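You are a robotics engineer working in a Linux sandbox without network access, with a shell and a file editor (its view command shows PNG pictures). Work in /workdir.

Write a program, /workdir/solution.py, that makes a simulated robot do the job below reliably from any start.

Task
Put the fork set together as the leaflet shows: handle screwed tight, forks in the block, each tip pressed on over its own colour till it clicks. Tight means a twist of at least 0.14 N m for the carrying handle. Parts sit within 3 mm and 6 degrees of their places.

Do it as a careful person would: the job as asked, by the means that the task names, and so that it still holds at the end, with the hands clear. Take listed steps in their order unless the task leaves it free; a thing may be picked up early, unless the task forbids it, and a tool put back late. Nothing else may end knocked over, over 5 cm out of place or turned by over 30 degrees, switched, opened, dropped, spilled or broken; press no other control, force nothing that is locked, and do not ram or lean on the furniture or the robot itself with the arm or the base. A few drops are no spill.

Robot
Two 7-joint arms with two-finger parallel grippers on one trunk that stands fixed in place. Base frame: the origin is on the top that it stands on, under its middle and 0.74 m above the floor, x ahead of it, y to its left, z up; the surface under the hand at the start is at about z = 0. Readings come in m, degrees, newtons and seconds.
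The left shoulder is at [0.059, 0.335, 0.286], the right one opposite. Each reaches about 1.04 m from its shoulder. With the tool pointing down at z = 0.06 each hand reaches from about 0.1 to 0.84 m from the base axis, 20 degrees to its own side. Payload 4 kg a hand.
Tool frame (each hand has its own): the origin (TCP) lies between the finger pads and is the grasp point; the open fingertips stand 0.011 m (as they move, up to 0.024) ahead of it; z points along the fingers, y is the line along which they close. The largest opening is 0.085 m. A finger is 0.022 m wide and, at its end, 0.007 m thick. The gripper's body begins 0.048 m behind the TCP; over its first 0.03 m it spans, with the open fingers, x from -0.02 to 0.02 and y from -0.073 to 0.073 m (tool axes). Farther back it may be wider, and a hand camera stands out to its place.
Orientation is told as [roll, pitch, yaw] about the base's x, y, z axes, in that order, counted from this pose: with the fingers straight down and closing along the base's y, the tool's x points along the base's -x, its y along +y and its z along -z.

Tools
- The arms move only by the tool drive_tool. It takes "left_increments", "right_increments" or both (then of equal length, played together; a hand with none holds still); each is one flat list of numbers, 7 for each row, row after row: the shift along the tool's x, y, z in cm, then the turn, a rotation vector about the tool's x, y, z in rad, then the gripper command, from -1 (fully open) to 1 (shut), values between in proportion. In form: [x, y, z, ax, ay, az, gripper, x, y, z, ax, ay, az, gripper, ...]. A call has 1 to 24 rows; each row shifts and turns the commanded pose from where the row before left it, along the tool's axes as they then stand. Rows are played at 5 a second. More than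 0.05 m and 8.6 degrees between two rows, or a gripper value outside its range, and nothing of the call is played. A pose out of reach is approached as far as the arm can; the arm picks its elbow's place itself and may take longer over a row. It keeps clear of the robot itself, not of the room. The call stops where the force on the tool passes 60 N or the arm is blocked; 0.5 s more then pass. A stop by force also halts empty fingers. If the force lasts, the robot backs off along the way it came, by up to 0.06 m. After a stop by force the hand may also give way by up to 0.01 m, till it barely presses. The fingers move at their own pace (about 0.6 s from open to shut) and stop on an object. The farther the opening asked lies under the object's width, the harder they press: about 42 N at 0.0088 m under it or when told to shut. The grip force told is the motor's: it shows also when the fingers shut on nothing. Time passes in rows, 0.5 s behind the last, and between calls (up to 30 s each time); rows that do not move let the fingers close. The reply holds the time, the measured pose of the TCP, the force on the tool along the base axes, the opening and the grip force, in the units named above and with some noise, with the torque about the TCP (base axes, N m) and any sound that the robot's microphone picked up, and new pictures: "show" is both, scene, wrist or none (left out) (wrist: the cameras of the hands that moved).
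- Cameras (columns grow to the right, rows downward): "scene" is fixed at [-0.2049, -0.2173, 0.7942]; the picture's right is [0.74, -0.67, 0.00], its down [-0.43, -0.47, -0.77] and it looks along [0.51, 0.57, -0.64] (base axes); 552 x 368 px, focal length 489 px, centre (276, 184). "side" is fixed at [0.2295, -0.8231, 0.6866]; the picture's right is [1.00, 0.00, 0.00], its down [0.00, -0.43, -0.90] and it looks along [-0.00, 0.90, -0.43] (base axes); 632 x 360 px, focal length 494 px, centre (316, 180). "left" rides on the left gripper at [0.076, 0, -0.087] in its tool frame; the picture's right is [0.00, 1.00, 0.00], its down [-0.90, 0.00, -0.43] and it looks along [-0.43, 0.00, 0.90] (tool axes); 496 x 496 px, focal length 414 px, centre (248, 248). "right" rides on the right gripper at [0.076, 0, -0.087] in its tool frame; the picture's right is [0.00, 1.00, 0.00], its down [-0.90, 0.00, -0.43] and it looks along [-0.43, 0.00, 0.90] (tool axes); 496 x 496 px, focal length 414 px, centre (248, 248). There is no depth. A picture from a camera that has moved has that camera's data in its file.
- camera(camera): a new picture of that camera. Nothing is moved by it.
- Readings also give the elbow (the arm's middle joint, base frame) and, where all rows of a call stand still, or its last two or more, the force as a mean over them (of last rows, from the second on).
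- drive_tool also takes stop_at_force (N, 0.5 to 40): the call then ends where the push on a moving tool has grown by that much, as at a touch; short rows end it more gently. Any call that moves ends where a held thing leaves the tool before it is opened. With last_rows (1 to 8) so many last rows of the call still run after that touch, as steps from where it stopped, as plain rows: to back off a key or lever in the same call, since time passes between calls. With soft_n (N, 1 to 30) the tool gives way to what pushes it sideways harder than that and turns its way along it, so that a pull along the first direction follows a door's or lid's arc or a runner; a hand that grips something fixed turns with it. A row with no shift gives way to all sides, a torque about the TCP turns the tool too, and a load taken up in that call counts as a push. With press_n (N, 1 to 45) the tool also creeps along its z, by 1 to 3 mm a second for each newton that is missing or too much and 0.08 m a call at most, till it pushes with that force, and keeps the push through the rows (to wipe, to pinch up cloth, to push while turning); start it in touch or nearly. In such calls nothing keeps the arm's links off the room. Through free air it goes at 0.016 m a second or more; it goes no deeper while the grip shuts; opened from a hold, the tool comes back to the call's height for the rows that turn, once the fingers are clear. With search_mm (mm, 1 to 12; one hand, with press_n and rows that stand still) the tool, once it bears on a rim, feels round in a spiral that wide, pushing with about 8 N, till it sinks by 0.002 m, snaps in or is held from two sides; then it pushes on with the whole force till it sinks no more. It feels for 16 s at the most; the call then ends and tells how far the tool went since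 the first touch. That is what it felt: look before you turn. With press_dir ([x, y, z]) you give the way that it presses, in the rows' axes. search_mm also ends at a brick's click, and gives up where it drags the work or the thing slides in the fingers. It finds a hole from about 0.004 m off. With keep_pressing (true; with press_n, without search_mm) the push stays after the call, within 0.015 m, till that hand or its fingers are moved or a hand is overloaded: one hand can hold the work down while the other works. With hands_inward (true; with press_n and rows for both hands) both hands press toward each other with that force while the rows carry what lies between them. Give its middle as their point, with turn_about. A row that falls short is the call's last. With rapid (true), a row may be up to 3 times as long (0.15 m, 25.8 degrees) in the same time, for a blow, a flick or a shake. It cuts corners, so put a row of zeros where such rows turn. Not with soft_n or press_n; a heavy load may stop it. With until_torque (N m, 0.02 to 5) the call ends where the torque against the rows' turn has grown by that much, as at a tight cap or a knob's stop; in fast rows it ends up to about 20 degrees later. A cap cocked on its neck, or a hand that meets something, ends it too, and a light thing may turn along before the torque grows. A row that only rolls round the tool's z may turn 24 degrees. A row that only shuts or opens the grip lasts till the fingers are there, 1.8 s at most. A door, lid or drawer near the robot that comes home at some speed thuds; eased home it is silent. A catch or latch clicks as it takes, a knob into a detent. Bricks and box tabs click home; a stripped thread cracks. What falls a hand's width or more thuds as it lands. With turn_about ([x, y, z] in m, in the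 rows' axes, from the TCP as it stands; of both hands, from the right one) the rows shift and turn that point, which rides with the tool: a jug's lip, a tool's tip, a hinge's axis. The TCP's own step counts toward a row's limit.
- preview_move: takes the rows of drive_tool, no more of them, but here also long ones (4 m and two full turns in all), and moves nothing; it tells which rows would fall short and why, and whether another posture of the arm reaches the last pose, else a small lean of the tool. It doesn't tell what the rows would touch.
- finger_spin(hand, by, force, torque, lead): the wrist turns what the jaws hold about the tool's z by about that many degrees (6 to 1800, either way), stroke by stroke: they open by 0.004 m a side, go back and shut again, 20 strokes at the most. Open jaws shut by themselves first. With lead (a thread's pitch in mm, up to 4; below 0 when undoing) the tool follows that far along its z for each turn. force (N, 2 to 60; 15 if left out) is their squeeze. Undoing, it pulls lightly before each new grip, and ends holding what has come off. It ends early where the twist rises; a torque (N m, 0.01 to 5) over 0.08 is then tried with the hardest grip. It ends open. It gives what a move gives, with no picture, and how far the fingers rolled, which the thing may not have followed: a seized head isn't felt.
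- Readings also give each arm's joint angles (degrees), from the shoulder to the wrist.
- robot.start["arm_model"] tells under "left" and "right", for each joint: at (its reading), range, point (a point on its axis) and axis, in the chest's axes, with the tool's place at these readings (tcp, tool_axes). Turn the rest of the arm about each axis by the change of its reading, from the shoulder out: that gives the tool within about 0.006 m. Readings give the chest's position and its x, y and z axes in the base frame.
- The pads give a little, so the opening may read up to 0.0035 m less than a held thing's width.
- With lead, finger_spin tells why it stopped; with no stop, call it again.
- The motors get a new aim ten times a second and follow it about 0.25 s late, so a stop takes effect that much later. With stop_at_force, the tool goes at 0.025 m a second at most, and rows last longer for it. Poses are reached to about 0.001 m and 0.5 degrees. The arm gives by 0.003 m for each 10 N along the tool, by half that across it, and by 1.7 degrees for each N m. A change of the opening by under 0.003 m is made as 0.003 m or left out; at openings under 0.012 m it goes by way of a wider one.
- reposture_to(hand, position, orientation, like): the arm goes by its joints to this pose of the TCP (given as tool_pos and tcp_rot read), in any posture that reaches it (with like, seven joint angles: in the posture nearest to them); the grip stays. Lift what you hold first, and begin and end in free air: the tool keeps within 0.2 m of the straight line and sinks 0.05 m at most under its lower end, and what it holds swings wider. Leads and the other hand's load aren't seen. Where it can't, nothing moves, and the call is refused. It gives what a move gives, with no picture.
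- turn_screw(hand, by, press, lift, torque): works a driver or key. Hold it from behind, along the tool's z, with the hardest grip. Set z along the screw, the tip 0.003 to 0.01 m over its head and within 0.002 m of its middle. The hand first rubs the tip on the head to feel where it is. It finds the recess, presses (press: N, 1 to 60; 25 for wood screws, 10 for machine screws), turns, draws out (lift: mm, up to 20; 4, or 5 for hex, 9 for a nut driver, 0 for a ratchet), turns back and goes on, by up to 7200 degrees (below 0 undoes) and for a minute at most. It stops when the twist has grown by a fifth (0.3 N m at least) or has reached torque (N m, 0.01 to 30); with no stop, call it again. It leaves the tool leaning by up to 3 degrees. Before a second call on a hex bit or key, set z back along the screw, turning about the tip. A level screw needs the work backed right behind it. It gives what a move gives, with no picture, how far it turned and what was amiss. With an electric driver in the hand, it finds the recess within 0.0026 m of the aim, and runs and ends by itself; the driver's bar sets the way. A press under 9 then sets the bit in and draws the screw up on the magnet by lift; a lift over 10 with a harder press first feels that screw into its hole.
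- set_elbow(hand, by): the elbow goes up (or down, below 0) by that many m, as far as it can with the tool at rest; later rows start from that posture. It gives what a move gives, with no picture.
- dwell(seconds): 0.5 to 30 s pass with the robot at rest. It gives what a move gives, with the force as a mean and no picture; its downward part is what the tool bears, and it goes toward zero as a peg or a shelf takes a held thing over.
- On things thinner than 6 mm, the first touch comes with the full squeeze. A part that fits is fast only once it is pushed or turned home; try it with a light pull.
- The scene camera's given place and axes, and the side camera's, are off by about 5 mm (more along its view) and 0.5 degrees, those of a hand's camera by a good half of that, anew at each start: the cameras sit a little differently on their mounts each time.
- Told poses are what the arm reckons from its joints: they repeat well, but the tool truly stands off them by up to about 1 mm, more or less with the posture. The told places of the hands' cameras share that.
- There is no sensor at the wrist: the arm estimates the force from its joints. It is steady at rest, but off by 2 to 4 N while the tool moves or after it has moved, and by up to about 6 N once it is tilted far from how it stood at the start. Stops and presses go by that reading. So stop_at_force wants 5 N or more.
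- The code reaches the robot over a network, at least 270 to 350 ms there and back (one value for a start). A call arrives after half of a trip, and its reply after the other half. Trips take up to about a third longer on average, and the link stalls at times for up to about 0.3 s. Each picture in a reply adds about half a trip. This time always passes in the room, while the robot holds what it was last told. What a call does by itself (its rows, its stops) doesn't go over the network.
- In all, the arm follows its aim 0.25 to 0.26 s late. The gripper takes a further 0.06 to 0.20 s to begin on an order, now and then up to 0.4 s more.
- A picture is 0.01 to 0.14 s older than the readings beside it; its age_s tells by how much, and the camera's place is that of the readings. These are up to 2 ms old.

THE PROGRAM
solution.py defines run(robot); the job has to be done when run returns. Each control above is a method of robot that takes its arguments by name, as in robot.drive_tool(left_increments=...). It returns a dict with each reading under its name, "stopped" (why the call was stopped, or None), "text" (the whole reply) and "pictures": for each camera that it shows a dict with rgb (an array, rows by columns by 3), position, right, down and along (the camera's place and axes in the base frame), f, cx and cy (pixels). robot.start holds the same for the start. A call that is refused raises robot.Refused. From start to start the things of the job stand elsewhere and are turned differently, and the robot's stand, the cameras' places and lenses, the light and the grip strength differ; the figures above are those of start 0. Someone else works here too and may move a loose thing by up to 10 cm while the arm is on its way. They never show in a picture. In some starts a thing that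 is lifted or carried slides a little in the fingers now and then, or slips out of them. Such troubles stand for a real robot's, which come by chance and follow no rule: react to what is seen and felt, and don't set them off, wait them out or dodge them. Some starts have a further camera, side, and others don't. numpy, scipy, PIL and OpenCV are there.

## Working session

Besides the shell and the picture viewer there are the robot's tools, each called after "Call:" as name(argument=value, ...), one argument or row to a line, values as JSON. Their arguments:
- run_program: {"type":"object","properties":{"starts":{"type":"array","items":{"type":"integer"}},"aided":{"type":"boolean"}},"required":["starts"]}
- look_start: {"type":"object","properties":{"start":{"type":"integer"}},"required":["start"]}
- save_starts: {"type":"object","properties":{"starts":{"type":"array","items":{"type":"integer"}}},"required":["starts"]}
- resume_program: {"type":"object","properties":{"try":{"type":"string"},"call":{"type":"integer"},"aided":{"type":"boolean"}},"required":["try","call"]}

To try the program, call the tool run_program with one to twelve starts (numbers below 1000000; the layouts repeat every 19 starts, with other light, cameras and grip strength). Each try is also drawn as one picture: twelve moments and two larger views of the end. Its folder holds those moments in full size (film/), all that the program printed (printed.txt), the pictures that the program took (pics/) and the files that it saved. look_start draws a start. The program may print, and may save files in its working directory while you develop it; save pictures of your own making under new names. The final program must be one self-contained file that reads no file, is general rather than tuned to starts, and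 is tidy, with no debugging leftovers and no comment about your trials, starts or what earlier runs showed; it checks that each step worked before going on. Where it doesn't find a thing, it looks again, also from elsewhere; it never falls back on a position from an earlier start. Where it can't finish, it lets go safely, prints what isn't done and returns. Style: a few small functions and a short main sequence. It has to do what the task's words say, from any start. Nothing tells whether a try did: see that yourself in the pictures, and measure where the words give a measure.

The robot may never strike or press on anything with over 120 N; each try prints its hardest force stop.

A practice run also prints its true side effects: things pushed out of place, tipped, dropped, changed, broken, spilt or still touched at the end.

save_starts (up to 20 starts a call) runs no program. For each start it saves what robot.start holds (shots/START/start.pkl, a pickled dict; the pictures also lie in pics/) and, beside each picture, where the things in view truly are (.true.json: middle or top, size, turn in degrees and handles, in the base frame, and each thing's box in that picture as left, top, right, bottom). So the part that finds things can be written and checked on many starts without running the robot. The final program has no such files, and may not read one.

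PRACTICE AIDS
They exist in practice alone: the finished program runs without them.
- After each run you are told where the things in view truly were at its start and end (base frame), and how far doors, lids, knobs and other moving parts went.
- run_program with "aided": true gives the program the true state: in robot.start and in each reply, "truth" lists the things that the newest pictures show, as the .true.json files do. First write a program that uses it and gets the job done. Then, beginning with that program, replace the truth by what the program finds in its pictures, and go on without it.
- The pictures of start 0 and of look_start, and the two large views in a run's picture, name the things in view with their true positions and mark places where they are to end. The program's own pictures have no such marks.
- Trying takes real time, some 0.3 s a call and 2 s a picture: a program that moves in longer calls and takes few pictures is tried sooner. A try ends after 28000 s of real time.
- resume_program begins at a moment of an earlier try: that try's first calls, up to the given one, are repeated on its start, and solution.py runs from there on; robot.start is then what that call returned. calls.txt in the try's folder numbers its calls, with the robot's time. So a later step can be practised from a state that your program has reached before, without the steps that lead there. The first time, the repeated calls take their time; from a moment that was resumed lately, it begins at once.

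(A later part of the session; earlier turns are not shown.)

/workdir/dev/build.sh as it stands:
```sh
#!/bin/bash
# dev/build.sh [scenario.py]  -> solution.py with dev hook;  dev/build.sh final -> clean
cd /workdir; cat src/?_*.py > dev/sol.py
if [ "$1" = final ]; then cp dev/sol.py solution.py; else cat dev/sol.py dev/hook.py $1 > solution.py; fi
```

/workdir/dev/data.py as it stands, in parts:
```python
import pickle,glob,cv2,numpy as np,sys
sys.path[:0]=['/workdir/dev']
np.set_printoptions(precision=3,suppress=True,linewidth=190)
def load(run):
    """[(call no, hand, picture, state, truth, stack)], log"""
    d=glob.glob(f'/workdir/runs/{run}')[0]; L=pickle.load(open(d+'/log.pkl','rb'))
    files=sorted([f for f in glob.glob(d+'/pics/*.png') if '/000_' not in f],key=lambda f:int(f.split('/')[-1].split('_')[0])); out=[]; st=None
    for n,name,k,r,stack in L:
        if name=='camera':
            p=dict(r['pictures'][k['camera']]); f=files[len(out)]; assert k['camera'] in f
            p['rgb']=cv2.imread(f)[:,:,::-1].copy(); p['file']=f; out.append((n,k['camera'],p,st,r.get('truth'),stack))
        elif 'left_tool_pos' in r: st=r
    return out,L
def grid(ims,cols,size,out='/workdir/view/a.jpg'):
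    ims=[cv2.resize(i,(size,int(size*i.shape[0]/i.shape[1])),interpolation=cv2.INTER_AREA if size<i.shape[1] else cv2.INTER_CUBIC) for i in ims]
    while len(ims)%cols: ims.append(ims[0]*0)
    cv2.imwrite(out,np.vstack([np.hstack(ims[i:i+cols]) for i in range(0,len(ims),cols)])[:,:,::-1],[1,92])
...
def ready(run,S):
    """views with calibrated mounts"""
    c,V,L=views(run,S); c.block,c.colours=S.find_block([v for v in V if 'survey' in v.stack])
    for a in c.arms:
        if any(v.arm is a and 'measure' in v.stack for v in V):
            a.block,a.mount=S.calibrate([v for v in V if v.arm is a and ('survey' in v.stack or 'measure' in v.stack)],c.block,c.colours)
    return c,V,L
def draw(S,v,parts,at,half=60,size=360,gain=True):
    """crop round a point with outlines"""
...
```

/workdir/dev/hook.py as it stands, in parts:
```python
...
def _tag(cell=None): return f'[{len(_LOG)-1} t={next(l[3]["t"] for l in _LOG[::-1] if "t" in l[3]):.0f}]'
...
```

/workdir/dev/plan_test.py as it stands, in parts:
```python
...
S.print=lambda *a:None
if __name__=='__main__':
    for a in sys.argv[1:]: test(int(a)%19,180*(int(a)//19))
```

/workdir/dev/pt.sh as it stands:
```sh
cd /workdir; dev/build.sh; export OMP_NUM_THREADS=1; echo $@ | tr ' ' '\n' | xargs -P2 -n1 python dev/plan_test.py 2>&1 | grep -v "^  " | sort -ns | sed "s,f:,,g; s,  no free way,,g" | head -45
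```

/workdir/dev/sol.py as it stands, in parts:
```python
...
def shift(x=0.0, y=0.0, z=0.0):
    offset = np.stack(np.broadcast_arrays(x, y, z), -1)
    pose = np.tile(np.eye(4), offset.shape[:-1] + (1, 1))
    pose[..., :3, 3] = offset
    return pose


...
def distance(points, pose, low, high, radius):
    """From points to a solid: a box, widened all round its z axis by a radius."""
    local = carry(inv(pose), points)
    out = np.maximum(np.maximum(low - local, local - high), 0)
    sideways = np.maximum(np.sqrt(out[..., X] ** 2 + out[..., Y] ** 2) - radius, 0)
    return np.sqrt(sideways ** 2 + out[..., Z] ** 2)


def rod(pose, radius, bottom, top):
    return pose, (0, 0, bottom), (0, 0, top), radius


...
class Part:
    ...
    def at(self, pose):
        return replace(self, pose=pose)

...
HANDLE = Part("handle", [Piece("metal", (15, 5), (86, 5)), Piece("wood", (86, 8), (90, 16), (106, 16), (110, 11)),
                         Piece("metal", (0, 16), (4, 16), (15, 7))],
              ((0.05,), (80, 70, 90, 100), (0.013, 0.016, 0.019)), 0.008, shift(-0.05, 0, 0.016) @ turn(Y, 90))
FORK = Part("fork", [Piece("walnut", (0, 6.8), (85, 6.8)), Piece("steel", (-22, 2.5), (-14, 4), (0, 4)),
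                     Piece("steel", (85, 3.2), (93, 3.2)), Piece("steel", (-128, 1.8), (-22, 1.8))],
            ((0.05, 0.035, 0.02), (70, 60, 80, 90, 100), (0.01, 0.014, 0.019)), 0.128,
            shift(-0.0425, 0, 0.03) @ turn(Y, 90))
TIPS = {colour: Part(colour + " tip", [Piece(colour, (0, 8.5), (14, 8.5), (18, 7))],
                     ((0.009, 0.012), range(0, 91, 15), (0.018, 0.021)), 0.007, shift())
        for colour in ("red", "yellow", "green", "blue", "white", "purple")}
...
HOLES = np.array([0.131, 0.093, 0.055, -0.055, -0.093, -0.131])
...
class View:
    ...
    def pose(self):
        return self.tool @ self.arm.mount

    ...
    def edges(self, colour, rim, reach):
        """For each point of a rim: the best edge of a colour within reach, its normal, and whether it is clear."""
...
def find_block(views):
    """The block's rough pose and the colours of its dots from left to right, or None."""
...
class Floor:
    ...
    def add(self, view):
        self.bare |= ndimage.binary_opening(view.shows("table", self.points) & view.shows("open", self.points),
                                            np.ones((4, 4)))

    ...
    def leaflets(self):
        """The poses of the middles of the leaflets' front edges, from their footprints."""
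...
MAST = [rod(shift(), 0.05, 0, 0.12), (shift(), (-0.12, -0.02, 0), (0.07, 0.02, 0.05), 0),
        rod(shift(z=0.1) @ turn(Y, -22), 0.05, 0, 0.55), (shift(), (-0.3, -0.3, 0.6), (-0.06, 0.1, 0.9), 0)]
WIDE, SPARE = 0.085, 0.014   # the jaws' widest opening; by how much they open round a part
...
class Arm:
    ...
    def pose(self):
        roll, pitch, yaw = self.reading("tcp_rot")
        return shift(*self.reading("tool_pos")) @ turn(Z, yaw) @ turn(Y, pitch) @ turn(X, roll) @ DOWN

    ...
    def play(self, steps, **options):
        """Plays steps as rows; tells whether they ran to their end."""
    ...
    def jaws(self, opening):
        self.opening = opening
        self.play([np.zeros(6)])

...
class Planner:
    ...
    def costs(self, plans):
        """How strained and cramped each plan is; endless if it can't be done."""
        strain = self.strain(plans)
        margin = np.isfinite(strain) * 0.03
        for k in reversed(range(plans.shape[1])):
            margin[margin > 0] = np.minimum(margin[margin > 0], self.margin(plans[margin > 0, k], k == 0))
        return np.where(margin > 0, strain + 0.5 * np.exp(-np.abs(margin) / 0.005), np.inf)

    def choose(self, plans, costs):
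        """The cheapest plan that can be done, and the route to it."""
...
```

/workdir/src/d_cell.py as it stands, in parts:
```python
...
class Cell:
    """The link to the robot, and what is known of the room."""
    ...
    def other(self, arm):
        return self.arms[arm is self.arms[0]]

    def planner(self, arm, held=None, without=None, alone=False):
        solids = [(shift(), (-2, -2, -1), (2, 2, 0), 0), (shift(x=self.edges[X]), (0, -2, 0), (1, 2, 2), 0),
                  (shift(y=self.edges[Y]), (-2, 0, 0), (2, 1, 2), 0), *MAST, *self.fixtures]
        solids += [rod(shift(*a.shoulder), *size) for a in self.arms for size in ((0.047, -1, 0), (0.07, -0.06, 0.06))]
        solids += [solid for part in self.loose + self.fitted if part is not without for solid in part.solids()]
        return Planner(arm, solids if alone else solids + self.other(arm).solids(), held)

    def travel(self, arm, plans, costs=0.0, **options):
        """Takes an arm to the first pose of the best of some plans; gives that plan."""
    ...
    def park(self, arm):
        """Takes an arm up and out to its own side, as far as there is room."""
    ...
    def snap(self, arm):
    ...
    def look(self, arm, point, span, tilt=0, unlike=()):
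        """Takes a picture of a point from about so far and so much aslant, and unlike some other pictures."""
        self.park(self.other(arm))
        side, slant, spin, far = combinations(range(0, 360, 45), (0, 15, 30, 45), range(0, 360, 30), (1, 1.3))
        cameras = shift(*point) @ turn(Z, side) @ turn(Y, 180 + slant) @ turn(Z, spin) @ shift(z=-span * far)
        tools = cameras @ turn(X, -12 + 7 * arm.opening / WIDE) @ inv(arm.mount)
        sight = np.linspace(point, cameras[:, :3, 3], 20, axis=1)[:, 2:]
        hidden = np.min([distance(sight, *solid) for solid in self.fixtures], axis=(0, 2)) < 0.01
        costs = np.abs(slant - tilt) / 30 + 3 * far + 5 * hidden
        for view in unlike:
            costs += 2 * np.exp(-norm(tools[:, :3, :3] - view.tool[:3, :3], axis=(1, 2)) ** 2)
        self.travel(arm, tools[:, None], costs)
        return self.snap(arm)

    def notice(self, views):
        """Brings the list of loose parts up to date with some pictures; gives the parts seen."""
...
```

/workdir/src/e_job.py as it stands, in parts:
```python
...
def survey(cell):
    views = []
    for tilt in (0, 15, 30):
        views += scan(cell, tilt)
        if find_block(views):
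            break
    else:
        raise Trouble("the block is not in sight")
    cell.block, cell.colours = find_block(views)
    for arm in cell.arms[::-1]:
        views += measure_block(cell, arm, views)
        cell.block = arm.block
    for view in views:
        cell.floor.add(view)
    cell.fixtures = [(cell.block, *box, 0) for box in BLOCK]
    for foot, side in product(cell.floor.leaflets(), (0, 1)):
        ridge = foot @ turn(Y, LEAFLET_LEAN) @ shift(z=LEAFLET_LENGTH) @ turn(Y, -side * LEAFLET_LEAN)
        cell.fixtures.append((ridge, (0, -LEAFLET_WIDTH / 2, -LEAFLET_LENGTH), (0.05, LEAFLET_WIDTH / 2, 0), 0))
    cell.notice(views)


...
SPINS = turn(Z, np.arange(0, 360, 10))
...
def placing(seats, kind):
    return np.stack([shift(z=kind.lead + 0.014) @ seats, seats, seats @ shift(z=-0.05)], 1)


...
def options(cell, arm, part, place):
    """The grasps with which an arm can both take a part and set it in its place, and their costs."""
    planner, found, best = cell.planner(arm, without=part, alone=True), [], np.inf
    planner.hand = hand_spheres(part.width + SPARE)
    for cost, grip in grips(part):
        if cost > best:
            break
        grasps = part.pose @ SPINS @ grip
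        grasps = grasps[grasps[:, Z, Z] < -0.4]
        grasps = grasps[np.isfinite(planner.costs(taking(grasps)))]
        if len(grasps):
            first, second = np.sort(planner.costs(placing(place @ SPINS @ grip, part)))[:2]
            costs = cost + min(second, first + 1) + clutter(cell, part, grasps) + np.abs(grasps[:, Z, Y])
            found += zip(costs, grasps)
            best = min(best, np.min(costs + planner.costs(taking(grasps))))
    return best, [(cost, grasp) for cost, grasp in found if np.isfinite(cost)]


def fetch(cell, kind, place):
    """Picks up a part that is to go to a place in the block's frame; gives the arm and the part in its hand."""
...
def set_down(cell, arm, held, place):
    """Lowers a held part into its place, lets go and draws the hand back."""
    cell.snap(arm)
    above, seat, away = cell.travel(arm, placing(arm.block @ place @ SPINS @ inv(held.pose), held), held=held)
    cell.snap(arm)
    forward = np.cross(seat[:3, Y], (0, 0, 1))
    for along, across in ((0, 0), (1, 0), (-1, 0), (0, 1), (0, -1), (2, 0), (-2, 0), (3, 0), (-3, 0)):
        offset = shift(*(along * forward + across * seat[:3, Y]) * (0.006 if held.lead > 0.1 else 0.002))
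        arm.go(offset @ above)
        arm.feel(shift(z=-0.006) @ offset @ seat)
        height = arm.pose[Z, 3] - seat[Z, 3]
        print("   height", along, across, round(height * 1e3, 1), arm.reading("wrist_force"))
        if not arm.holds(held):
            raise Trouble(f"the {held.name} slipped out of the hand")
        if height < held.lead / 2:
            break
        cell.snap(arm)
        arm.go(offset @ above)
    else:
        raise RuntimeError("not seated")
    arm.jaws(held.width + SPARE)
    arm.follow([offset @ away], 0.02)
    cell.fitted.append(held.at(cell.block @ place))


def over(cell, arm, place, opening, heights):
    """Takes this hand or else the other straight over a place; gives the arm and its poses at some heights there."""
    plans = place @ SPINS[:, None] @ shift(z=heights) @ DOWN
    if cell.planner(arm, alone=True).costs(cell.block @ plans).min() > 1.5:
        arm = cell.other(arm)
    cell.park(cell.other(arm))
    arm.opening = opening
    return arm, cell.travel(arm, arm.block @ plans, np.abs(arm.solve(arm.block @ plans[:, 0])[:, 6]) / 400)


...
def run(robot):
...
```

View /workdir/view/a.jpg

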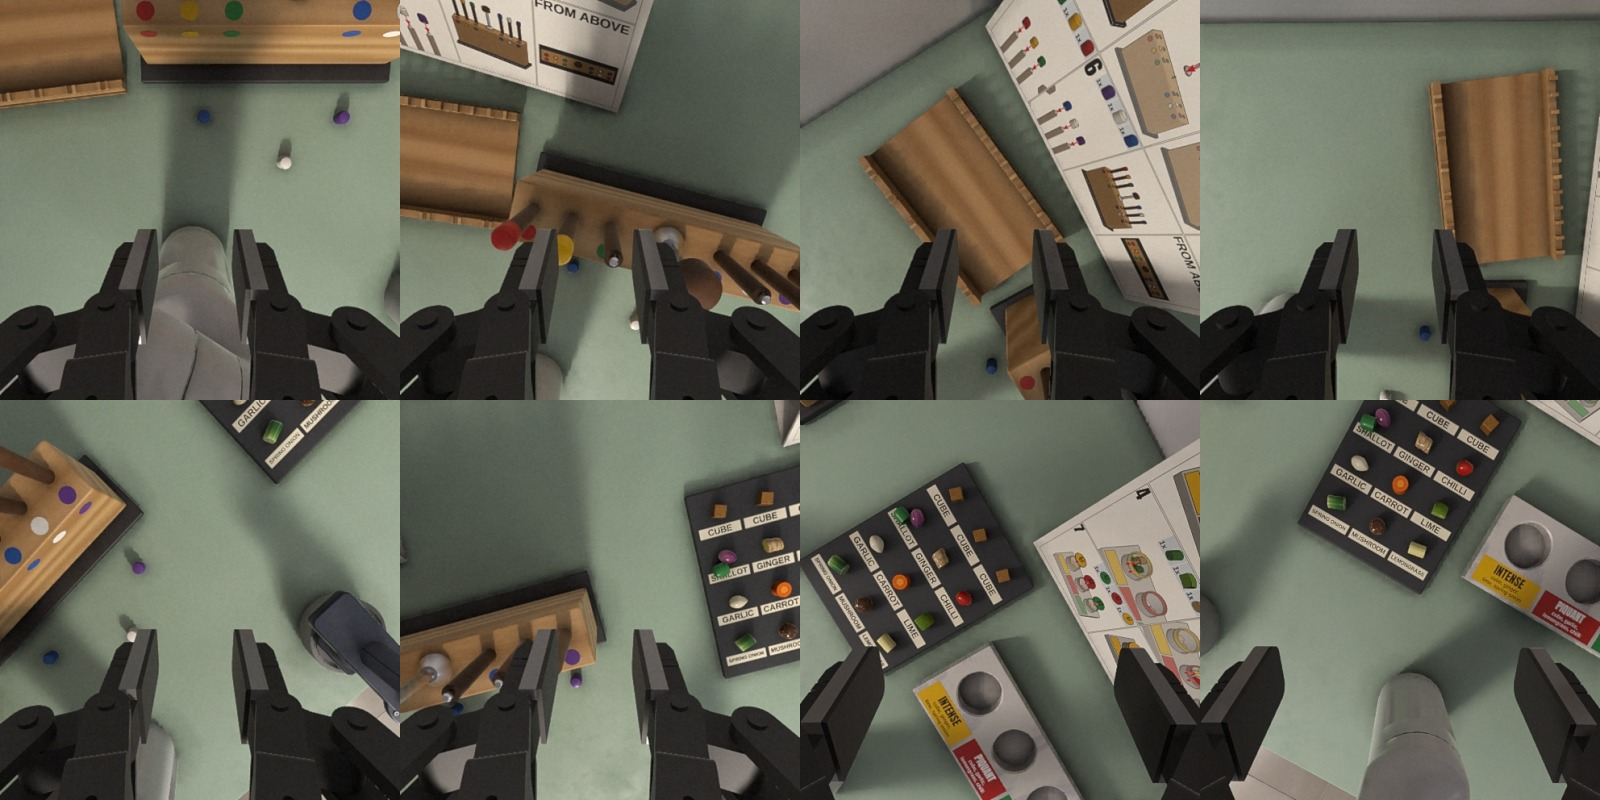

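```bash
cd /workdir && python - <<'E'
s=open('src/d_cell.py').read()
s=s.replace('''        costs = np.abs(slant - tilt) / 30 + 3 * far + 5 * hidden
        for view in unlike:
            costs += 2 * np.exp(-norm(tools[:, :3, :3] - view.tool[:3, :3], axis=(1, 2)) ** 2)
        self.travel(arm, tools[:, None], costs)
''','''        costs = np.abs(slant - tilt) / 30 + 3 * far + 5 * hidden
        for view in unlike:
            change = (cameras - view.pose)[:, :3, :3]
            costs += np.exp(-norm(change, axis=(1, 2)) ** 2) + 2 * np.exp(-2 * norm(change[..., Z], axis=1) ** 2)
        high = tools[:, Z, 3] > 0.09
        self.travel(arm, tools[high, None], costs[high])
''')
s=s.replace('''        hidden = np.min([distance(sight, *solid) for solid in self.fixtures], axis=(0, 2)) < 0.01
''','''        hidden = np.min([distance(sight, *solid) for solid in self.furniture()], axis=(0, 2)) < 0.008
''')
s=s.replace('''    def planner(self, arm, held=None, without=None, alone=False):
        solids = [(shift(), (-2, -2, -1), (2, 2, 0), 0), (shift(x=self.edges[X]), (0, -2, 0), (1, 2, 2), 0),
                  (shift(y=self.edges[Y]), (-2, 0, 0), (2, 1, 2), 0), *MAST, *self.fixtures]
        solids += [rod(shift(*a.shoulder), *size) for a in self.arms for size in ((0.047, -1, 0), (0.07, -0.06, 0.06))]
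        solids += [solid for part in self.loose + self.fitted if part is not without for solid in part.solids()]
        return''','''    def furniture(self):
        """The solids that stand on the table, but for the loose parts."""
        posts = [rod(shift(*arm.shoulder), *size) for arm in self.arms for size in ((0.047, -1, 0), (0.07, -0.06, 0.06))]
        fitted = [solid for part in self.fitted for solid in part.at(self.block @ part.pose).solids()]
        return [*MAST, *posts, *self.fixtures, *fitted]

    def planner(self, arm, held=None, alone=False):
        solids = [(shift(), (-2, -2, -1), (2, 2, 0), 0), (shift(x=self.edges[X]), (0, -2, 0), (1, 2, 2), 0),
                  (shift(y=self.edges[Y]), (-2, 0, 0), (2, 1, 2), 0), *self.furniture()]
        solids += [solid for part in self.loose for solid in part.solids()]
        return''')
open('src/d_cell.py','w').write(s)
s=open('src/e_job.py').read()
s=s.replace("cell.planner(arm, without=part, alone=True)","cell.planner(arm, alone=True)")
s=s.replace("cell.fitted.append(held.at(cell.block @ place))","cell.fitted.append(held.at(place))")
s=s.replace("    cell.block, cell.colours = find_block(views)\n","    cell.block, cell.colours = find_block(views)\n    cell.first_views = views[:]\n")
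s=s.replace("grasps = grasps[grasps[:, Z, Z] < -0.4]","grasps = grasps[(grasps[:, Z, Z] < -0.4) & (np.abs(grasps[:, Z, Y]) < 0.55)]")
open('src/e_job.py','w').write(s)
E
cat > dev/e7.py <<'E'
def _scenario(robot):
    cell = Cell(robot); survey(cell); rng = np.random.default_rng(int(abs(cell.block[1, 3]) * 1e6))
    jobs = [(TIPS[cell.colours[h]], shift(0, HOLES[h], 0.086)) for h in range(6)] + [(FORK, shift(y=HOLES[h])) for h in (1, 4)] + [(HANDLE, shift(z=.004))]
    for kind, place in jobs:
        try:
            arm, held = fetch(cell, kind, place)
            plan, legs = cell.planner(arm, held).choose(placing(arm.block @ place @ SPINS @ inv(held.pose), held), 0.)
            arm.run(legs[:max(2, int(len(legs) * rng.uniform(0.15, .9)))]); arm.jaws(0.05); arm.play([np.zeros(6)] * 5)
            print('dropped', kind.name, arm.pose[:3, 3])
        except Trouble as e:
            print('TROUBLE', e)
            for a in cell.arms: a.opening = 0.03
    views = []
    for first in cell.first_views:
        cell.park(cell.other(first.arm)); cell.travel(first.arm, first.tool[None, None]); first.arm.jaws(WIDE)
        views.append(cell.snap(first.arm))
    cams = [l[3]['truth'] for l in _LOG if l[1] == 'camera']
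    old = {(t['name'], *np.round(t['centre'], 2)) for c in cams[:14] for t in c}
    new = {(t['name'], *np.round(t['centre'], 2)): t for c in cams[-len(views):] for t in c if 'fork tip' in t['name'] or 'dipping' in t['name'] or 'handle' in t['name']}
    for k, t in sorted(new.items(), key=lambda kt: kt[0][2]):
        if any(o[0] == k[0] and norm(np.subtract(o[1:], k[1:])) < .015 for o in old): continue
        print(_tag(), 'fallen', t['name'], t['centre'], t['yaw'], t['tilt'])
        close = []; arm = cell.arms[t['centre'][1] < 0.0]; tip = 'tip' in t['name']
        try:
            for _ in range(4 if tip else 3): close.append(cell.look(arm, np.array(t['centre']), 0.22 if tip else 0.3, 45 if tip else 30, unlike=close))
        except Trouble as e: print('TROUBLE', e)
E
dev/build.sh dev/e7.py; bash dev/pt.sh 0 2; dev/build.sh dev/e7.py
```

```text
0 h:R-80/0@120 L-70/-10@-80 L-70/-10@-70 L-70/-10@-60 L-70/-0@60 L-70/-0@50 L-70/10@50 r:L-15 y:R-30 g:R15 b:L-30 w:R15 p:R-15 | t=508 rep=33 lim=10 cpu=17
2 h:R-80/-0@20 L60/-0@-80 L60/0@-80 L60/0@-60 L60/0@60 L-70/-0@50 L60/-20@60 r:L15 y:L-15 g:L-0 b:R30 w:FAIL(take here it lies) p:R-15 | t=408 rep=17 lim=13 cpu=18
```

Call:
run_program(
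  starts=[120,121,122,123,124,125,126,127],
  aided=true,
)

```text
start 120: the program ran to its end; ended at 622 s after 309 calls; force stops 0; side effects: inf cube was pushed out of place; picture: runs/015_start120/film.png
truly, at the start (base frame, m): dipping fork middle [0.315, 0.372, 0.03], turned -106.0 degrees; dipping fork middle [0.304, 0.333, 0.03], turned -106.0 degrees; dipping fork middle [0.293, 0.294, 0.03], turned -106.0 degrees; dipping fork middle [0.281, 0.254, 0.03], turned -106.0 degrees; dipping fork middle [0.27, 0.215, 0.03], turned -106.0 degrees; dipping fork middle [0.259, 0.175, 0.03], turned -106.0 degrees; carrying handle middle [0.171, -0.017, 0.016], turned 21.0 degrees; red fork tip middle [0.509, -0.303, 0.009], turned 70.0 degrees; yellow fork tip middle [0.515, -0.084, 0.009], turned 10.0 degrees; green fork tip middle [0.279, -0.053, 0.009], turned -102.0 degrees; blue fork tip middle [0.27, -0.15, 0.009], turned 155.0 degrees; white fork tip middle [0.288, -0.226, 0.009], turned 148.0 degrees; purple fork tip middle [0.321, -0.034, 0.009], turned -122.0 degrees; fork block middle [0.4, -0.065, 0.081], turned -90.0 degrees; notched rest middle [0.306, 0.269, 0.016], turned -106.0 degrees; leaflet middle [0.635, 0.22, 0.133], turned -90.0 degrees
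truly, at the end (base frame, m): dipping fork middle [0.315, 0.373, 0.03], turned -106.0 degrees; dipping fork middle [0.304, 0.334, 0.03], turned -106.0 degrees; dipping fork middle [0.292, 0.293, 0.03], turned -106.0 degrees; dipping fork middle [0.281, 0.255, 0.03], turned -106.0 degrees; dipping fork middle [0.479, -0.295, 0.012], turned 12.0 degrees; dipping fork middle [0.48, -0.099, 0.007], turned -179.0 degrees; carrying handle middle [0.143, -0.16, 0.016], turned 101.0 degrees; red fork tip middle [0.589, -0.226, 0.008], turned -3.0 degrees; yellow fork tip middle [0.614, -0.258, 0.008], turned 33.0 degrees; green fork tip middle [0.29, 0.032, 0.008], turned -13.0 degrees; blue fork tip middle [0.269, -0.194, 0.008], turned 144.0 degrees; white fork tip middle [0.372, -0.261, 0.009], turned 142.0 degrees; purple fork tip middle [0.338, -0.042, 0.009], turned -51.0 degrees; fork block middle [0.4, -0.065, 0.081], turned -90.0 degrees; notched rest middle [0.306, 0.269, 0.016], turned -106.0 degrees; leaflet middle [0.635, 0.22, 0.133], turned -90.0 degrees

start 121: the program ran to its end; ended at 732 s after 332 calls; force stops 0; side effects: inf leaflet was pushed out of place; picture: runs/015_start121/film.png
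truly, at the start (base frame, m): dipping fork middle [0.297, 0.782, 0.03], turned -104.0 degrees; dipping fork middle [0.287, 0.742, 0.03], turned -104.0 degrees; dipping fork middle [0.278, 0.702, 0.03], turned -104.0 degrees; dipping fork middle [0.268, 0.663, 0.03], turned -104.0 degrees; dipping fork middle [0.258, 0.623, 0.03], turned -104.0 degrees; dipping fork middle [0.248, 0.583, 0.03], turned -104.0 degrees; carrying handle middle [0.286, 0.312, 0.016], turned 66.0 degrees; red fork tip middle [0.47, 0.1, 0.009], turned 155.0 degrees; yellow fork tip middle [0.259, 0.49, 0.009], turned -74.0 degrees; green fork tip middle [0.395, 0.081, 0.009], turned 14.0 degrees; blue fork tip middle [0.201, 0.206, 0.009], turned -63.0 degrees; white fork tip middle [0.143, 0.349, 0.009], turned 143.0 degrees; purple fork tip middle [0.211, 0.418, 0.009], turned -84.0 degrees; small peeled clove middle [0.361, -0.008, 0.02], turned -93.0 degrees; small shallot middle [0.421, -0.008, 0.02], turned -115.0 degrees; spring onion chunk middle [0.301, -0.008, 0.02], turned -69.0 degrees
truly, at the end (base frame, m): dipping fork middle [0.297, 0.782, 0.03], turned -104.0 degrees; dipping fork middle [0.287, 0.742, 0.03], turned -104.0 degrees; dipping fork middle [0.278, 0.703, 0.03], turned -104.0 degrees; dipping fork middle [0.268, 0.663, 0.03], turned -104.0 degrees; dipping fork middle [0.483, 0.221, 0.007], turned 179.0 degrees; dipping fork middle [0.229, 0.425, 0.007], turned -105.0 degrees; carrying handle middle [0.296, 0.307, 0.016], turned -24.0 degrees; red fork tip middle [0.615, -0.034, 0.008], turned 83.0 degrees; yellow fork tip middle [0.181, 0.396, 0.008], turned -110.0 degrees; green fork tip middle [0.228, 0.045, 0.008], turned 79.0 degrees; blue fork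 tip middle [0.162, 0.284, 0.009], turned 82.0 degrees; white fork tip middle [0.307, 0.267, 0.008], turned 33.0 degrees; purple fork tip middle [0.253, 0.457, 0.008], turned 24.0 degrees; notched rest middle [0.292, 0.678, 0.016], turned -104.0 degrees; fork block middle [0.4, 0.335, 0.081], turned -90.0 degrees; leaflet middle [0.592, 0.564, 0.133], turned -90.0 degrees

start 122: the program ran to its end; ended at 261 s after 127 calls; force stops 0; side effects: fk tip blue is still touched; picture: runs/015_start122/film.png
truly, at the start (base frame, m): dipping fork middle [0.366, 0.748, 0.03], turned -91.0 degrees; dipping fork middle [0.365, 0.707, 0.03], turned -91.0 degrees; dipping fork middle [0.365, 0.666, 0.03], turned -91.0 degrees; dipping fork middle [0.364, 0.625, 0.03], turned -91.0 degrees; dipping fork middle [0.363, 0.584, 0.03], turned -91.0 degrees; dipping fork middle [0.363, 0.543, 0.03], turned -91.0 degrees; carrying handle middle [0.277, 0.282, 0.016], turned 50.0 degrees; red fork tip middle [0.191, 0.414, 0.009], turned 175.0 degrees; yellow fork tip middle [0.182, 0.3, 0.009], turned -149.0 degrees; green fork tip middle [0.165, 0.145, 0.009], turned -50.0 degrees; blue fork tip middle [0.388, 0.084, 0.009], turned -19.0 degrees; white fork tip middle [0.258, 0.156, 0.009], turned 58.0 degrees; purple fork tip middle [0.303, 0.157, 0.009], turned -104.0 degrees; small peeled clove middle [0.361, -0.008, 0.02], turned -93.0 degrees; small shallot middle [0.421, -0.008, 0.02], turned -115.0 degrees; fork block middle [0.4, 0.335, 0.081], turned -90.0 degrees
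truly, at the end (base frame, m): dipping fork middle [0.366, 0.748, 0.03], turned -91.0 degrees; dipping fork middle [0.365, 0.707, 0.03], turned -91.0 degrees; dipping fork middle [0.365, 0.666, 0.03], turned -91.0 degrees; dipping fork middle [0.364, 0.625, 0.03], turned -91.0 degrees; dipping fork middle [0.363, 0.584, 0.03], turned -91.0 degrees; dipping fork middle [0.363, 0.543, 0.03], turned -91.0 degrees; carrying handle middle [0.253, 0.302, 0.016], turned 140.0 degrees; red fork tip middle [0.364, 0.58, 0.014], turned -138.0 degrees; yellow fork tip middle [0.188, 0.431, 0.008], turned 142.0 degrees; green fork tip middle [0.269, 0.165, 0.009], turned 91.0 degrees; blue fork tip middle [0.444, 0.217, 0.334], turned -86.0 degrees; white fork tip middle [0.256, 0.154, 0.009], turned 54.0 degrees; purple fork tip middle [0.303, 0.157, 0.009], turned -104.0 degrees; fork block middle [0.4, 0.335, 0.081], turned -90.0 degrees; small shallot middle [0.421, -0.008, 0.02], turned -115.0 degrees; bouillon cube middle [0.481, -0.008, 0.02], turned -108.0 degrees

start 123: the program ran to its end; ended at 565 s after 266 calls; force stops 0; side effects: none; picture: runs/015_start123/film.png
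truly, at the start (base frame, m): dipping fork middle [0.394, 0.392, 0.03], turned -94.0 degrees; dipping fork middle [0.391, 0.351, 0.03], turned -94.0 degrees; dipping fork middle [0.388, 0.31, 0.03], turned -94.0 degrees; dipping fork middle [0.385, 0.269, 0.03], turned -94.0 degrees; dipping fork middle [0.383, 0.228, 0.03], turned -94.0 degrees; dipping fork middle [0.38, 0.187, 0.03], turned -94.0 degrees; carrying handle middle [0.269, 0.084, 0.016], turned -125.0 degrees; red fork tip middle [0.51, -0.265, 0.009], turned 61.0 degrees; yellow fork tip middle [0.193, -0.202, 0.009], turned -55.0 degrees; green fork tip middle [0.235, -0.24, 0.009], turned -83.0 degrees; blue fork tip middle [0.425, -0.322, 0.009], turned 55.0 degrees; white fork tip middle [0.388, -0.26, 0.009], turned -96.0 degrees; purple fork tip middle [0.184, 0.2, 0.009], turned 173.0 degrees; fork block middle [0.4, -0.065, 0.081], turned -90.0 degrees; leaflet middle [0.63, 0.214, 0.133], turned -89.0 degrees; notched rest middle [0.406, 0.288, 0.016], turned -94.0 degrees
truly, at the end (base frame, m): dipping fork middle [0.394, 0.392, 0.03], turned -94.0 degrees; dipping fork middle [0.391, 0.351, 0.03], turned -94.0 degrees; dipping fork middle [0.388, 0.31, 0.03], turned -94.0 degrees; dipping fork middle [0.385, 0.269, 0.03], turned -94.0 degrees; dipping fork middle [0.529, 0.139, 0.007], turned 1.0 degrees; dipping fork middle [0.463, 0.119, 0.007], turned 19.0 degrees; carrying handle middle [0.104, 0.132, 0.016], turned -23.0 degrees; red fork tip middle [0.698, -0.137, 0.009], turned -166.0 degrees; yellow fork tip middle [0.247, -0.187, 0.009], turned -55.0 degrees; green fork tip middle [0.33, -0.156, 0.009], turned 50.0 degrees; blue fork tip middle [0.491, -0.152, 0.008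], turned -56.0 degrees; white fork tip middle [0.456, -0.234, 0.008], turned 37.0 degrees; purple fork tip middle [0.101, -0.02, 0.009], turned -178.0 degrees; leaflet middle [0.63, 0.214, 0.133], turned -89.0 degrees; fork block middle [0.4, -0.065, 0.081], turned -90.0 degrees; notched rest middle [0.406, 0.289, 0.016], turned -94.0 degrees

start 124: the program ran to its end; ended at 575 s after 281 calls; force stops 0; side effects: none; picture: runs/015_start124/film.png
truly, at the start (base frame, m): dipping fork middle [0.355, 0.359, 0.03], turned -92.0 degrees; dipping fork middle [0.354, 0.318, 0.03], turned -92.0 degrees; dipping fork middle [0.352, 0.277, 0.03], turned -92.0 degrees; dipping fork middle [0.351, 0.236, 0.03], turned -92.0 degrees; dipping fork middle [0.349, 0.195, 0.03], turned -92.0 degrees; dipping fork middle [0.348, 0.154, 0.03], turned -92.0 degrees; carrying handle middle [0.269, -0.294, 0.016], turned -77.0 degrees; red fork tip middle [0.275, 0.033, 0.009], turned -164.0 degrees; yellow fork tip middle [0.22, -0.048, 0.009], turned -9.0 degrees; green fork tip middle [0.343, -0.275, 0.009], turned 11.0 degrees; blue fork tip middle [0.489, 0.091, 0.009], turned 68.0 degrees; white fork tip middle [0.269, -0.04, 0.009], turned -26.0 degrees; purple fork tip middle [0.287, -0.091, 0.009], turned 2.0 degrees; fork block middle [0.4, -0.065, 0.081], turned -90.0 degrees; small shallot middle [0.421, -0.408, 0.02], turned -115.0 degrees; bouillon cube middle [0.481, -0.408, 0.02], turned -108.0 degrees
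truly, at the end (base frame, m): dipping fork middle [0.355, 0.359, 0.03], turned -92.0 degrees; dipping fork middle [0.354, 0.318, 0.03], turned -92.0 degrees; dipping fork middle [0.352, 0.277, 0.03], turned -92.0 degrees; dipping fork middle [0.351, 0.236, 0.03], turned -92.0 degrees; dipping fork middle [0.478, 0.239, 0.025], turned -159.0 degrees; dipping fork middle [0.336, 0.143, 0.024], turned 61.0 degrees; carrying handle middle [0.239, -0.3, 0.016], turned -167.0 degrees; red fork tip middle [0.338, -0.034, 0.009], turned -154.0 degrees; yellow fork tip middle [0.081, 0.015, 0.008], turned 51.0 degrees; green fork tip middle [0.365, -0.335, 0.008], turned -85.0 degrees; blue fork tip middle [0.362, 0.112, 0.008], turned -21.0 degrees; white fork tip middle [0.241, 0.023, 0.008], turned 44.0 degrees; purple fork tip middle [0.38, -0.18, 0.159], turned -53.0 degrees; leaflet middle [0.635, 0.22, 0.133], turned -90.0 degrees; notched rest middle [0.371, 0.256, 0.016], turned -92.0 degrees; lemongrass chunk middle [0.301, -0.528, 0.019], turned -80.0 degrees

start 125: the program ran to its end; ended at 147 s after 73 calls; force stops 0; side effects: fk tip red is still touched; picture: runs/015_start125/film.png
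truly, at the start (base frame, m): dipping fork middle [0.32, 0.649, 0.03], turned -83.0 degrees; dipping fork middle [0.325, 0.608, 0.03], turned -83.0 degrees; dipping fork middle [0.329, 0.567, 0.03], turned -83.0 degrees; dipping fork middle [0.334, 0.526, 0.03], turned -83.0 degrees; dipping fork middle [0.339, 0.486, 0.03], turned -83.0 degrees; dipping fork middle [0.343, 0.445, 0.03], turned -83.0 degrees; carrying handle middle [0.317, -0.009, 0.016], turned 67.0 degrees; red fork tip middle [0.143, 0.238, 0.009], turned 107.0 degrees; green fork tip middle [0.129, -0.005, 0.009], turned 142.0 degrees; blue fork tip middle [0.255, 0.314, 0.009], turned -94.0 degrees; white fork tip middle [0.195, 0.206, 0.009], turned -124.0 degrees; purple fork tip middle [0.254, 0.132, 0.009], turned 126.0 degrees; leaflet middle [0.578, 0.516, 0.133], turned -92.0 degrees; fork block middle [0.35, 0.235, 0.081], turned -90.0 degrees; notched rest middle [0.351, 0.549, 0.016], turned -83.0 degrees; small shallot middle [0.371, -0.108, 0.02], turned -115.0 degrees
truly, at the end (base frame, m): dipping fork middle [0.32, 0.649, 0.03], turned -83.0 degrees; dipping fork middle [0.325, 0.608, 0.03], turned -83.0 degrees; dipping fork middle [0.329, 0.567, 0.03], turned -83.0 degrees; dipping fork middle [0.334, 0.526, 0.03], turned -83.0 degrees; dipping fork middle [0.339, 0.486, 0.03], turned -83.0 degrees; dipping fork middle [0.343, 0.445, 0.03], turned -83.0 degrees; carrying handle middle [0.317, -0.009, 0.016], turned 67.0 degrees; red fork tip middle [0.355, 0.366, 0.266], turned 34.0 degrees; yellow fork tip middle [0.15, 0.585, 0.009], turned 102.0 degrees; green fork tip middle [0.129, -0.005, 0.009], turned 142.0 degrees; blue fork tip middle [0.255, 0.314, 0.009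], turned -94.0 degrees; white fork tip middle [0.195, 0.206, 0.009], turned -124.0 degrees; purple fork tip middle [0.254, 0.132, 0.009], turned 126.0 degrees; fork block middle [0.35, 0.235, 0.081], turned -90.0 degrees; leaflet middle [0.578, 0.516, 0.133], turned -92.0 degrees; notched rest middle [0.351, 0.549, 0.016], turned -83.0 degrees

start 126: the program ran to its end; ended at 248 s after 126 calls; force stops 0; side effects: fk fork is still touched; picture: runs/015_start126/film.png
truly, at the start (base frame, m): dipping fork middle [0.261, 0.372, 0.03], turned -71.0 degrees; dipping fork middle [0.274, 0.334, 0.03], turned -71.0 degrees; dipping fork middle [0.287, 0.295, 0.03], turned -71.0 degrees; dipping fork middle [0.301, 0.256, 0.03], turned -71.0 degrees; dipping fork middle [0.314, 0.217, 0.03], turned -71.0 degrees; dipping fork middle [0.327, 0.179, 0.03], turned -71.0 degrees; carrying handle middle [0.269, -0.077, 0.016], turned -121.0 degrees; red fork tip middle [0.549, -0.244, 0.009], turned -17.0 degrees; yellow fork tip middle [0.529, -0.117, 0.009], turned -167.0 degrees; green fork tip middle [0.254, 0.057, 0.009], turned -167.0 degrees; blue fork tip middle [0.158, -0.159, 0.009], turned -149.0 degrees; white fork tip middle [0.199, 0.027, 0.009], turned 15.0 degrees; purple fork tip middle [0.219, -0.191, 0.009], turned -53.0 degrees; fork block middle [0.4, -0.065, 0.081], turned -90.0 degrees; notched rest middle [0.312, 0.282, 0.016], turned -71.0 degrees
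truly, at the end (base frame, m): dipping fork middle [0.261, 0.372, 0.03], turned -71.0 degrees; dipping fork middle [0.274, 0.334, 0.03], turned -71.0 degrees; dipping fork middle [0.287, 0.295, 0.03], turned -71.0 degrees; dipping fork middle [0.301, 0.256, 0.03], turned -71.0 degrees; dipping fork middle [0.314, 0.217, 0.03], turned -71.0 degrees; dipping fork middle [0.574, 0.135, 0.302], turned -147.0 degrees; carrying handle middle [0.269, -0.077, 0.016], turned -121.0 degrees; red fork tip middle [0.493, -0.239, 0.009], turned -14.0 degrees; yellow fork tip middle [0.509, -0.039, 0.009], turned -33.0 degrees; green fork tip middle [0.234, 0.12, 0.009], turned -42.0 degrees; blue fork tip middle [0.327, -0.16, 0.009], turned -140.0 degrees; white fork tip middle [0.199, -0.247, 0.008], turned -76.0 degrees; purple fork tip middle [0.187, -0.342, 0.009], turned -62.0 degrees; leaflet middle [0.624, 0.15, 0.133], turned -92.0 degrees; lemongrass chunk middle [0.301, -0.528, 0.019], turned -80.0 degrees; lime chunk middle [0.361, -0.528, 0.021], turned -82.0 degrees

start 127: the program ran to its end; ended at 568 s after 279 calls; force stops 0; side effects: none; picture: runs/015_start127/film.png
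truly, at the start (base frame, m): dipping fork middle [0.333, 0.353, 0.03], turned -88.0 degrees; dipping fork middle [0.335, 0.312, 0.03], turned -88.0 degrees; dipping fork middle [0.336, 0.271, 0.03], turned -88.0 degrees; dipping fork middle [0.338, 0.23, 0.03], turned -88.0 degrees; dipping fork middle [0.339, 0.189, 0.03], turned -88.0 degrees; dipping fork middle [0.341, 0.148, 0.03], turned -88.0 degrees; carrying handle middle [0.341, -0.287, 0.016], turned 176.0 degrees; red fork tip middle [0.165, -0.101, 0.009], turned -132.0 degrees; yellow fork tip middle [0.495, 0.114, 0.009], turned 16.0 degrees; green fork tip middle [0.275, -0.211, 0.009], turned 124.0 degrees; blue fork tip middle [0.288, -0.037, 0.009], turned -142.0 degrees; white fork tip middle [0.207, -0.015, 0.009], turned 19.0 degrees; purple fork tip middle [0.219, -0.113, 0.009], turned 111.0 degrees; fork block middle [0.4, -0.065, 0.081], turned -90.0 degrees; notched rest middle [0.356, 0.251, 0.016], turned -88.0 degrees; leaflet middle [0.631, 0.191, 0.133], turned -89.0 degrees
truly, at the end (base frame, m): dipping fork middle [0.333, 0.355, 0.03], turned -87.0 degrees; dipping fork middle [0.334, 0.314, 0.03], turned -87.0 degrees; dipping fork middle [0.336, 0.273, 0.03], turned -87.0 degrees; dipping fork middle [0.337, 0.232, 0.03], turned -87.0 degrees; dipping fork middle [0.613, -0.107, 0.007], turned 51.0 degrees; dipping fork middle [0.159, 0.085, 0.007], turned -23.0 degrees; carrying handle middle [0.147, -0.393, 0.016], turned 136.0 degrees; red fork tip middle [0.392, 0.021, 0.159], turned -93.0 degrees; yellow fork tip middle [0.527, 0.039, 0.008], turned -166.0 degrees; green fork tip middle [0.27, -0.045, 0.008], turned 167.0 degrees; blue fork tip middle [0.387,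 -0.112, 0.159], turned -117.0 degrees; white fork tip middle [0.204, -0.116, 0.008], turned 0.0 degrees; purple fork tip middle [0.221, -0.113, 0.009], turned 111.0 degrees; notched rest middle [0.356, 0.253, 0.016], turned -88.0 degrees; fork block middle [0.4, -0.065, 0.081], turned -90.0 degrees; lemongrass chunk middle [0.301, -0.528, 0.019], turned -80.0 degrees
```

```bash
cd /workdir; for d in runs/015*; do echo == $d; grep -v "settle\|fetched\|dropped\|fallen\|DEVIATES\|^  File\|^    \|Traceback\|^$" $d/dbg.txt | cut -c1-170; done; grep -h fallen runs/015*/dbg.txt | grep tip | awk '{print $NF}' | sort -n | uniq -c;  grep -h fallen runs/015*/dbg.txt | grep -v tip
```

```text
== runs/015_start120
  [58 t=113.0] jaws STOP None HEARD thud
  [69 t=133.1] jaws STOP None HEARD thud
  [93 t=173.1] jaws STOP None HEARD thud
  [103 t=189.4] jaws STOP None HEARD thud
  [143 t=277.6] jaws STOP None HEARD thud, thud
  [153 t=296.5] jaws STOP None HEARD thud
cpu 19 calls 310 pics 56
== runs/015_start121
  [65 t=134.7] jaws STOP None HEARD thud
  [76 t=158.8] jaws STOP None HEARD thud
  [87 t=181.6] jaws STOP None HEARD thud
  [114 t=242.6] jaws STOP None HEARD thud
  [141 t=308.9] jaws STOP None HEARD thud, thud
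TROUBLE the handle has moved
cpu 18 calls 333 pics 61
== runs/015_start122
  [92 t=185.6] jaws STOP None HEARD thud, thud
  [105 t=216.2] jaws STOP None HEARD thud
  [115 t=235.9] jaws STOP None HEARD thud
ValueError: matmul: Input operand 1 has a mismatch in its core dimension 0, with gufunc signature (n?,k),(k,m?)->(n?,m?) (size 7 is different from 4)
cpu 12 calls 128 pics 26
== runs/015_start123
  [56 t=112.9] jaws STOP None HEARD thud
TROUBLE the yellow tip has moved
  [70 t=138.4] jaws STOP None HEARD thud
  [91 t=179.2] jaws STOP None HEARD thud, thud
  [114 t=233.8] jaws STOP None HEARD thud
  [127 t=262.4] jaws STOP None HEARD thud
cpu 16 calls 267 pics 52
== runs/015_start124
  [57 t=117.2] jaws STOP None HEARD thud
  [67 t=134.7] jaws STOP None HEARD thud
  [77 t=155.3] jaws STOP None HEARD thud
  [88 t=175.3] jaws STOP None HEARD thud
  [109 t=215.6] jaws STOP None HEARD thud
  [131 t=257.6] jaws STOP None HEARD thud
TROUBLE the handle has moved
cpu 19 calls 282 pics 56
== runs/015_start125
ValueError: matmul: Input operand 1 has a mismatch in its core dimension 0, with gufunc signature (n?,k),(k,m?)->(n?,m?) (size 7 is different from 4)
cpu 6 calls 74 pics 15
== runs/015_start126
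TROUBLE the red tip is not in the hand
  [66 t=130.0] jaws STOP None HEARD thud
  [78 t=152.0] jaws STOP None HEARD thud
  [93 t=182.8] jaws STOP None HEARD thud
  [103 t=202.2] jaws STOP None HEARD thud
  [115 t=222.7] jaws STOP None HEARD thud
ValueError: matmul: Input operand 1 has a mismatch in its core dimension 0, with gufunc signature (n?,k),(k,m?)->(n?,m?) (size 7 is different from 4)
cpu 13 calls 127 pics 19
== runs/015_start127
  [64 t=129.9] jaws STOP None HEARD thud
  [75 t=151.1] jaws STOP None HEARD thud
TROUBLE the purple tip is not in the hand
  [123 t=238.8] jaws STOP None HEARD thud
  [135 t=262.5] jaws STOP None HEARD thud
cpu 19 calls 280 pics 52
      4 0
      1 89
     16 90
      1 93
      2 180
[185 t=354] fallen dipping fork [0.479, -0.295, 0.012] 12.0 85
[242 t=480] fallen carrying handle [0.143, -0.16, 0.016] 101.0 90
[253 t=505] fallen dipping fork [0.48, -0.099, 0.007] -179.0 90
[233 t=508] fallen dipping fork [0.483, 0.221, 0.007] 179.0 90
[297 t=649] fallen dipping fork [0.229, 0.425, 0.007] -105.0 90
[230 t=484] fallen dipping fork [0.463, 0.119, 0.007] 19.0 90
[244 t=514] fallen carrying handle [0.104, 0.132, 0.016] -23.0 90
[255 t=541] fallen dipping fork [0.529, 0.139, 0.007] 1.0 90
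[177 t=351] fallen carrying handle [0.239, -0.3, 0.016] -167.0 90
[257 t=523] fallen dipping fork [0.336, 0.143, 0.024] 61.0 100
[268 t=548] fallen dipping fork [0.478, 0.239, 0.025] -159.0 78
[173 t=331] fallen carrying handle [0.147, -0.393, 0.016] 136.0 90
[204 t=398] fallen dipping fork [0.613, -0.107, 0.007] 51.0 90
[266 t=533] fallen dipping fork [0.159, 0.085, 0.007] -23.0 90
```

```bash
cd /workdir && cat > dev/fallen.py <<'E'
import sys,re,pickle; sys.path[:0]=['/workdir/dev']
from data import *; import sol as S
def cases(pat='015*'):
    out=[]
    for run in sorted(glob.glob('/workdir/runs/'+pat)):
        F=[(int(m[1]),m[2],np.array(eval(m[3])),float(m[4]),float(m[5])) for l in open(run+'/dbg.txt') for m in [re.match(r'\[(\d+) t=\d+\] fallen (.*?) (\[.*\]) (\S+) (\S+)',l)] if m]
        if not F: continue
        c,V,L=ready(run.split('/')[-1],S); c.V=V; c.run=run.split('/')[-1]
        for f,g in zip(F,F[1:]+[(9999,)]):
            out.append((c,*f[1:],[v for v in V if f[0]<v.n<=g[0]]))
    return out
if __name__=='__main__':
    ims=[]
    for k,(c,name,p,yaw,tilt,vs) in enumerate([x for x in cases() if 'tip' in x[1]]):
        row=[draw(S,v,[],p,34,130) for v in vs]; row+=[np.zeros((130,130,3),np.uint8)]*(4-len(row))
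        cv2.putText(row[0],f'{k} t{tilt:.0f}',(2,12),0,.45,(255,255,255),1); ims.append(np.hstack(row+[np.zeros((130,10,3),np.uint8)]))
    grid(ims,3,530)
E
python dev/fallen.py; python - <<'E'
import sys; sys.path[:0]=['/workdir/dev']
from data import *; import sol as S
for run in sorted(glob.glob('/workdir/runs/015*')):
    c,V,L=ready(run.split('/')[-1],S)
    for v in V:
        if 'survey' in v.stack: c.floor.add(v)
    print(run[-3:],c.block[:2,3],[(l[:2,3]-c.block[:2,3]) for l in c.floor.leaflets()])
E
```

```text
120 [ 0.406 -0.067] [array([0.133, 0.286]), array([-0.158, -0.521])]
121 [0.407 0.335] [array([0.087, 0.229]), array([ 0.336, -0.224])]
122 [0.405 0.335] [array([0.113, 0.247]), array([ 0.134, -0.656])]
123 [ 0.407 -0.065] [array([0.129, 0.278]), array([-0.162, -0.523])]
124 [ 0.406 -0.065] [array([0.133, 0.284]), array([-0.161, -0.52 ])]
125 [0.357 0.237] [array([ 0.131, -0.66 ]), array([0.125, 0.282])]
126 [ 0.406 -0.066] [array([0.124, 0.219]), array([-0.161, -0.522])]
127 [ 0.408 -0.068] [array([0.128, 0.257]), array([-0.166, -0.52 ])]
```

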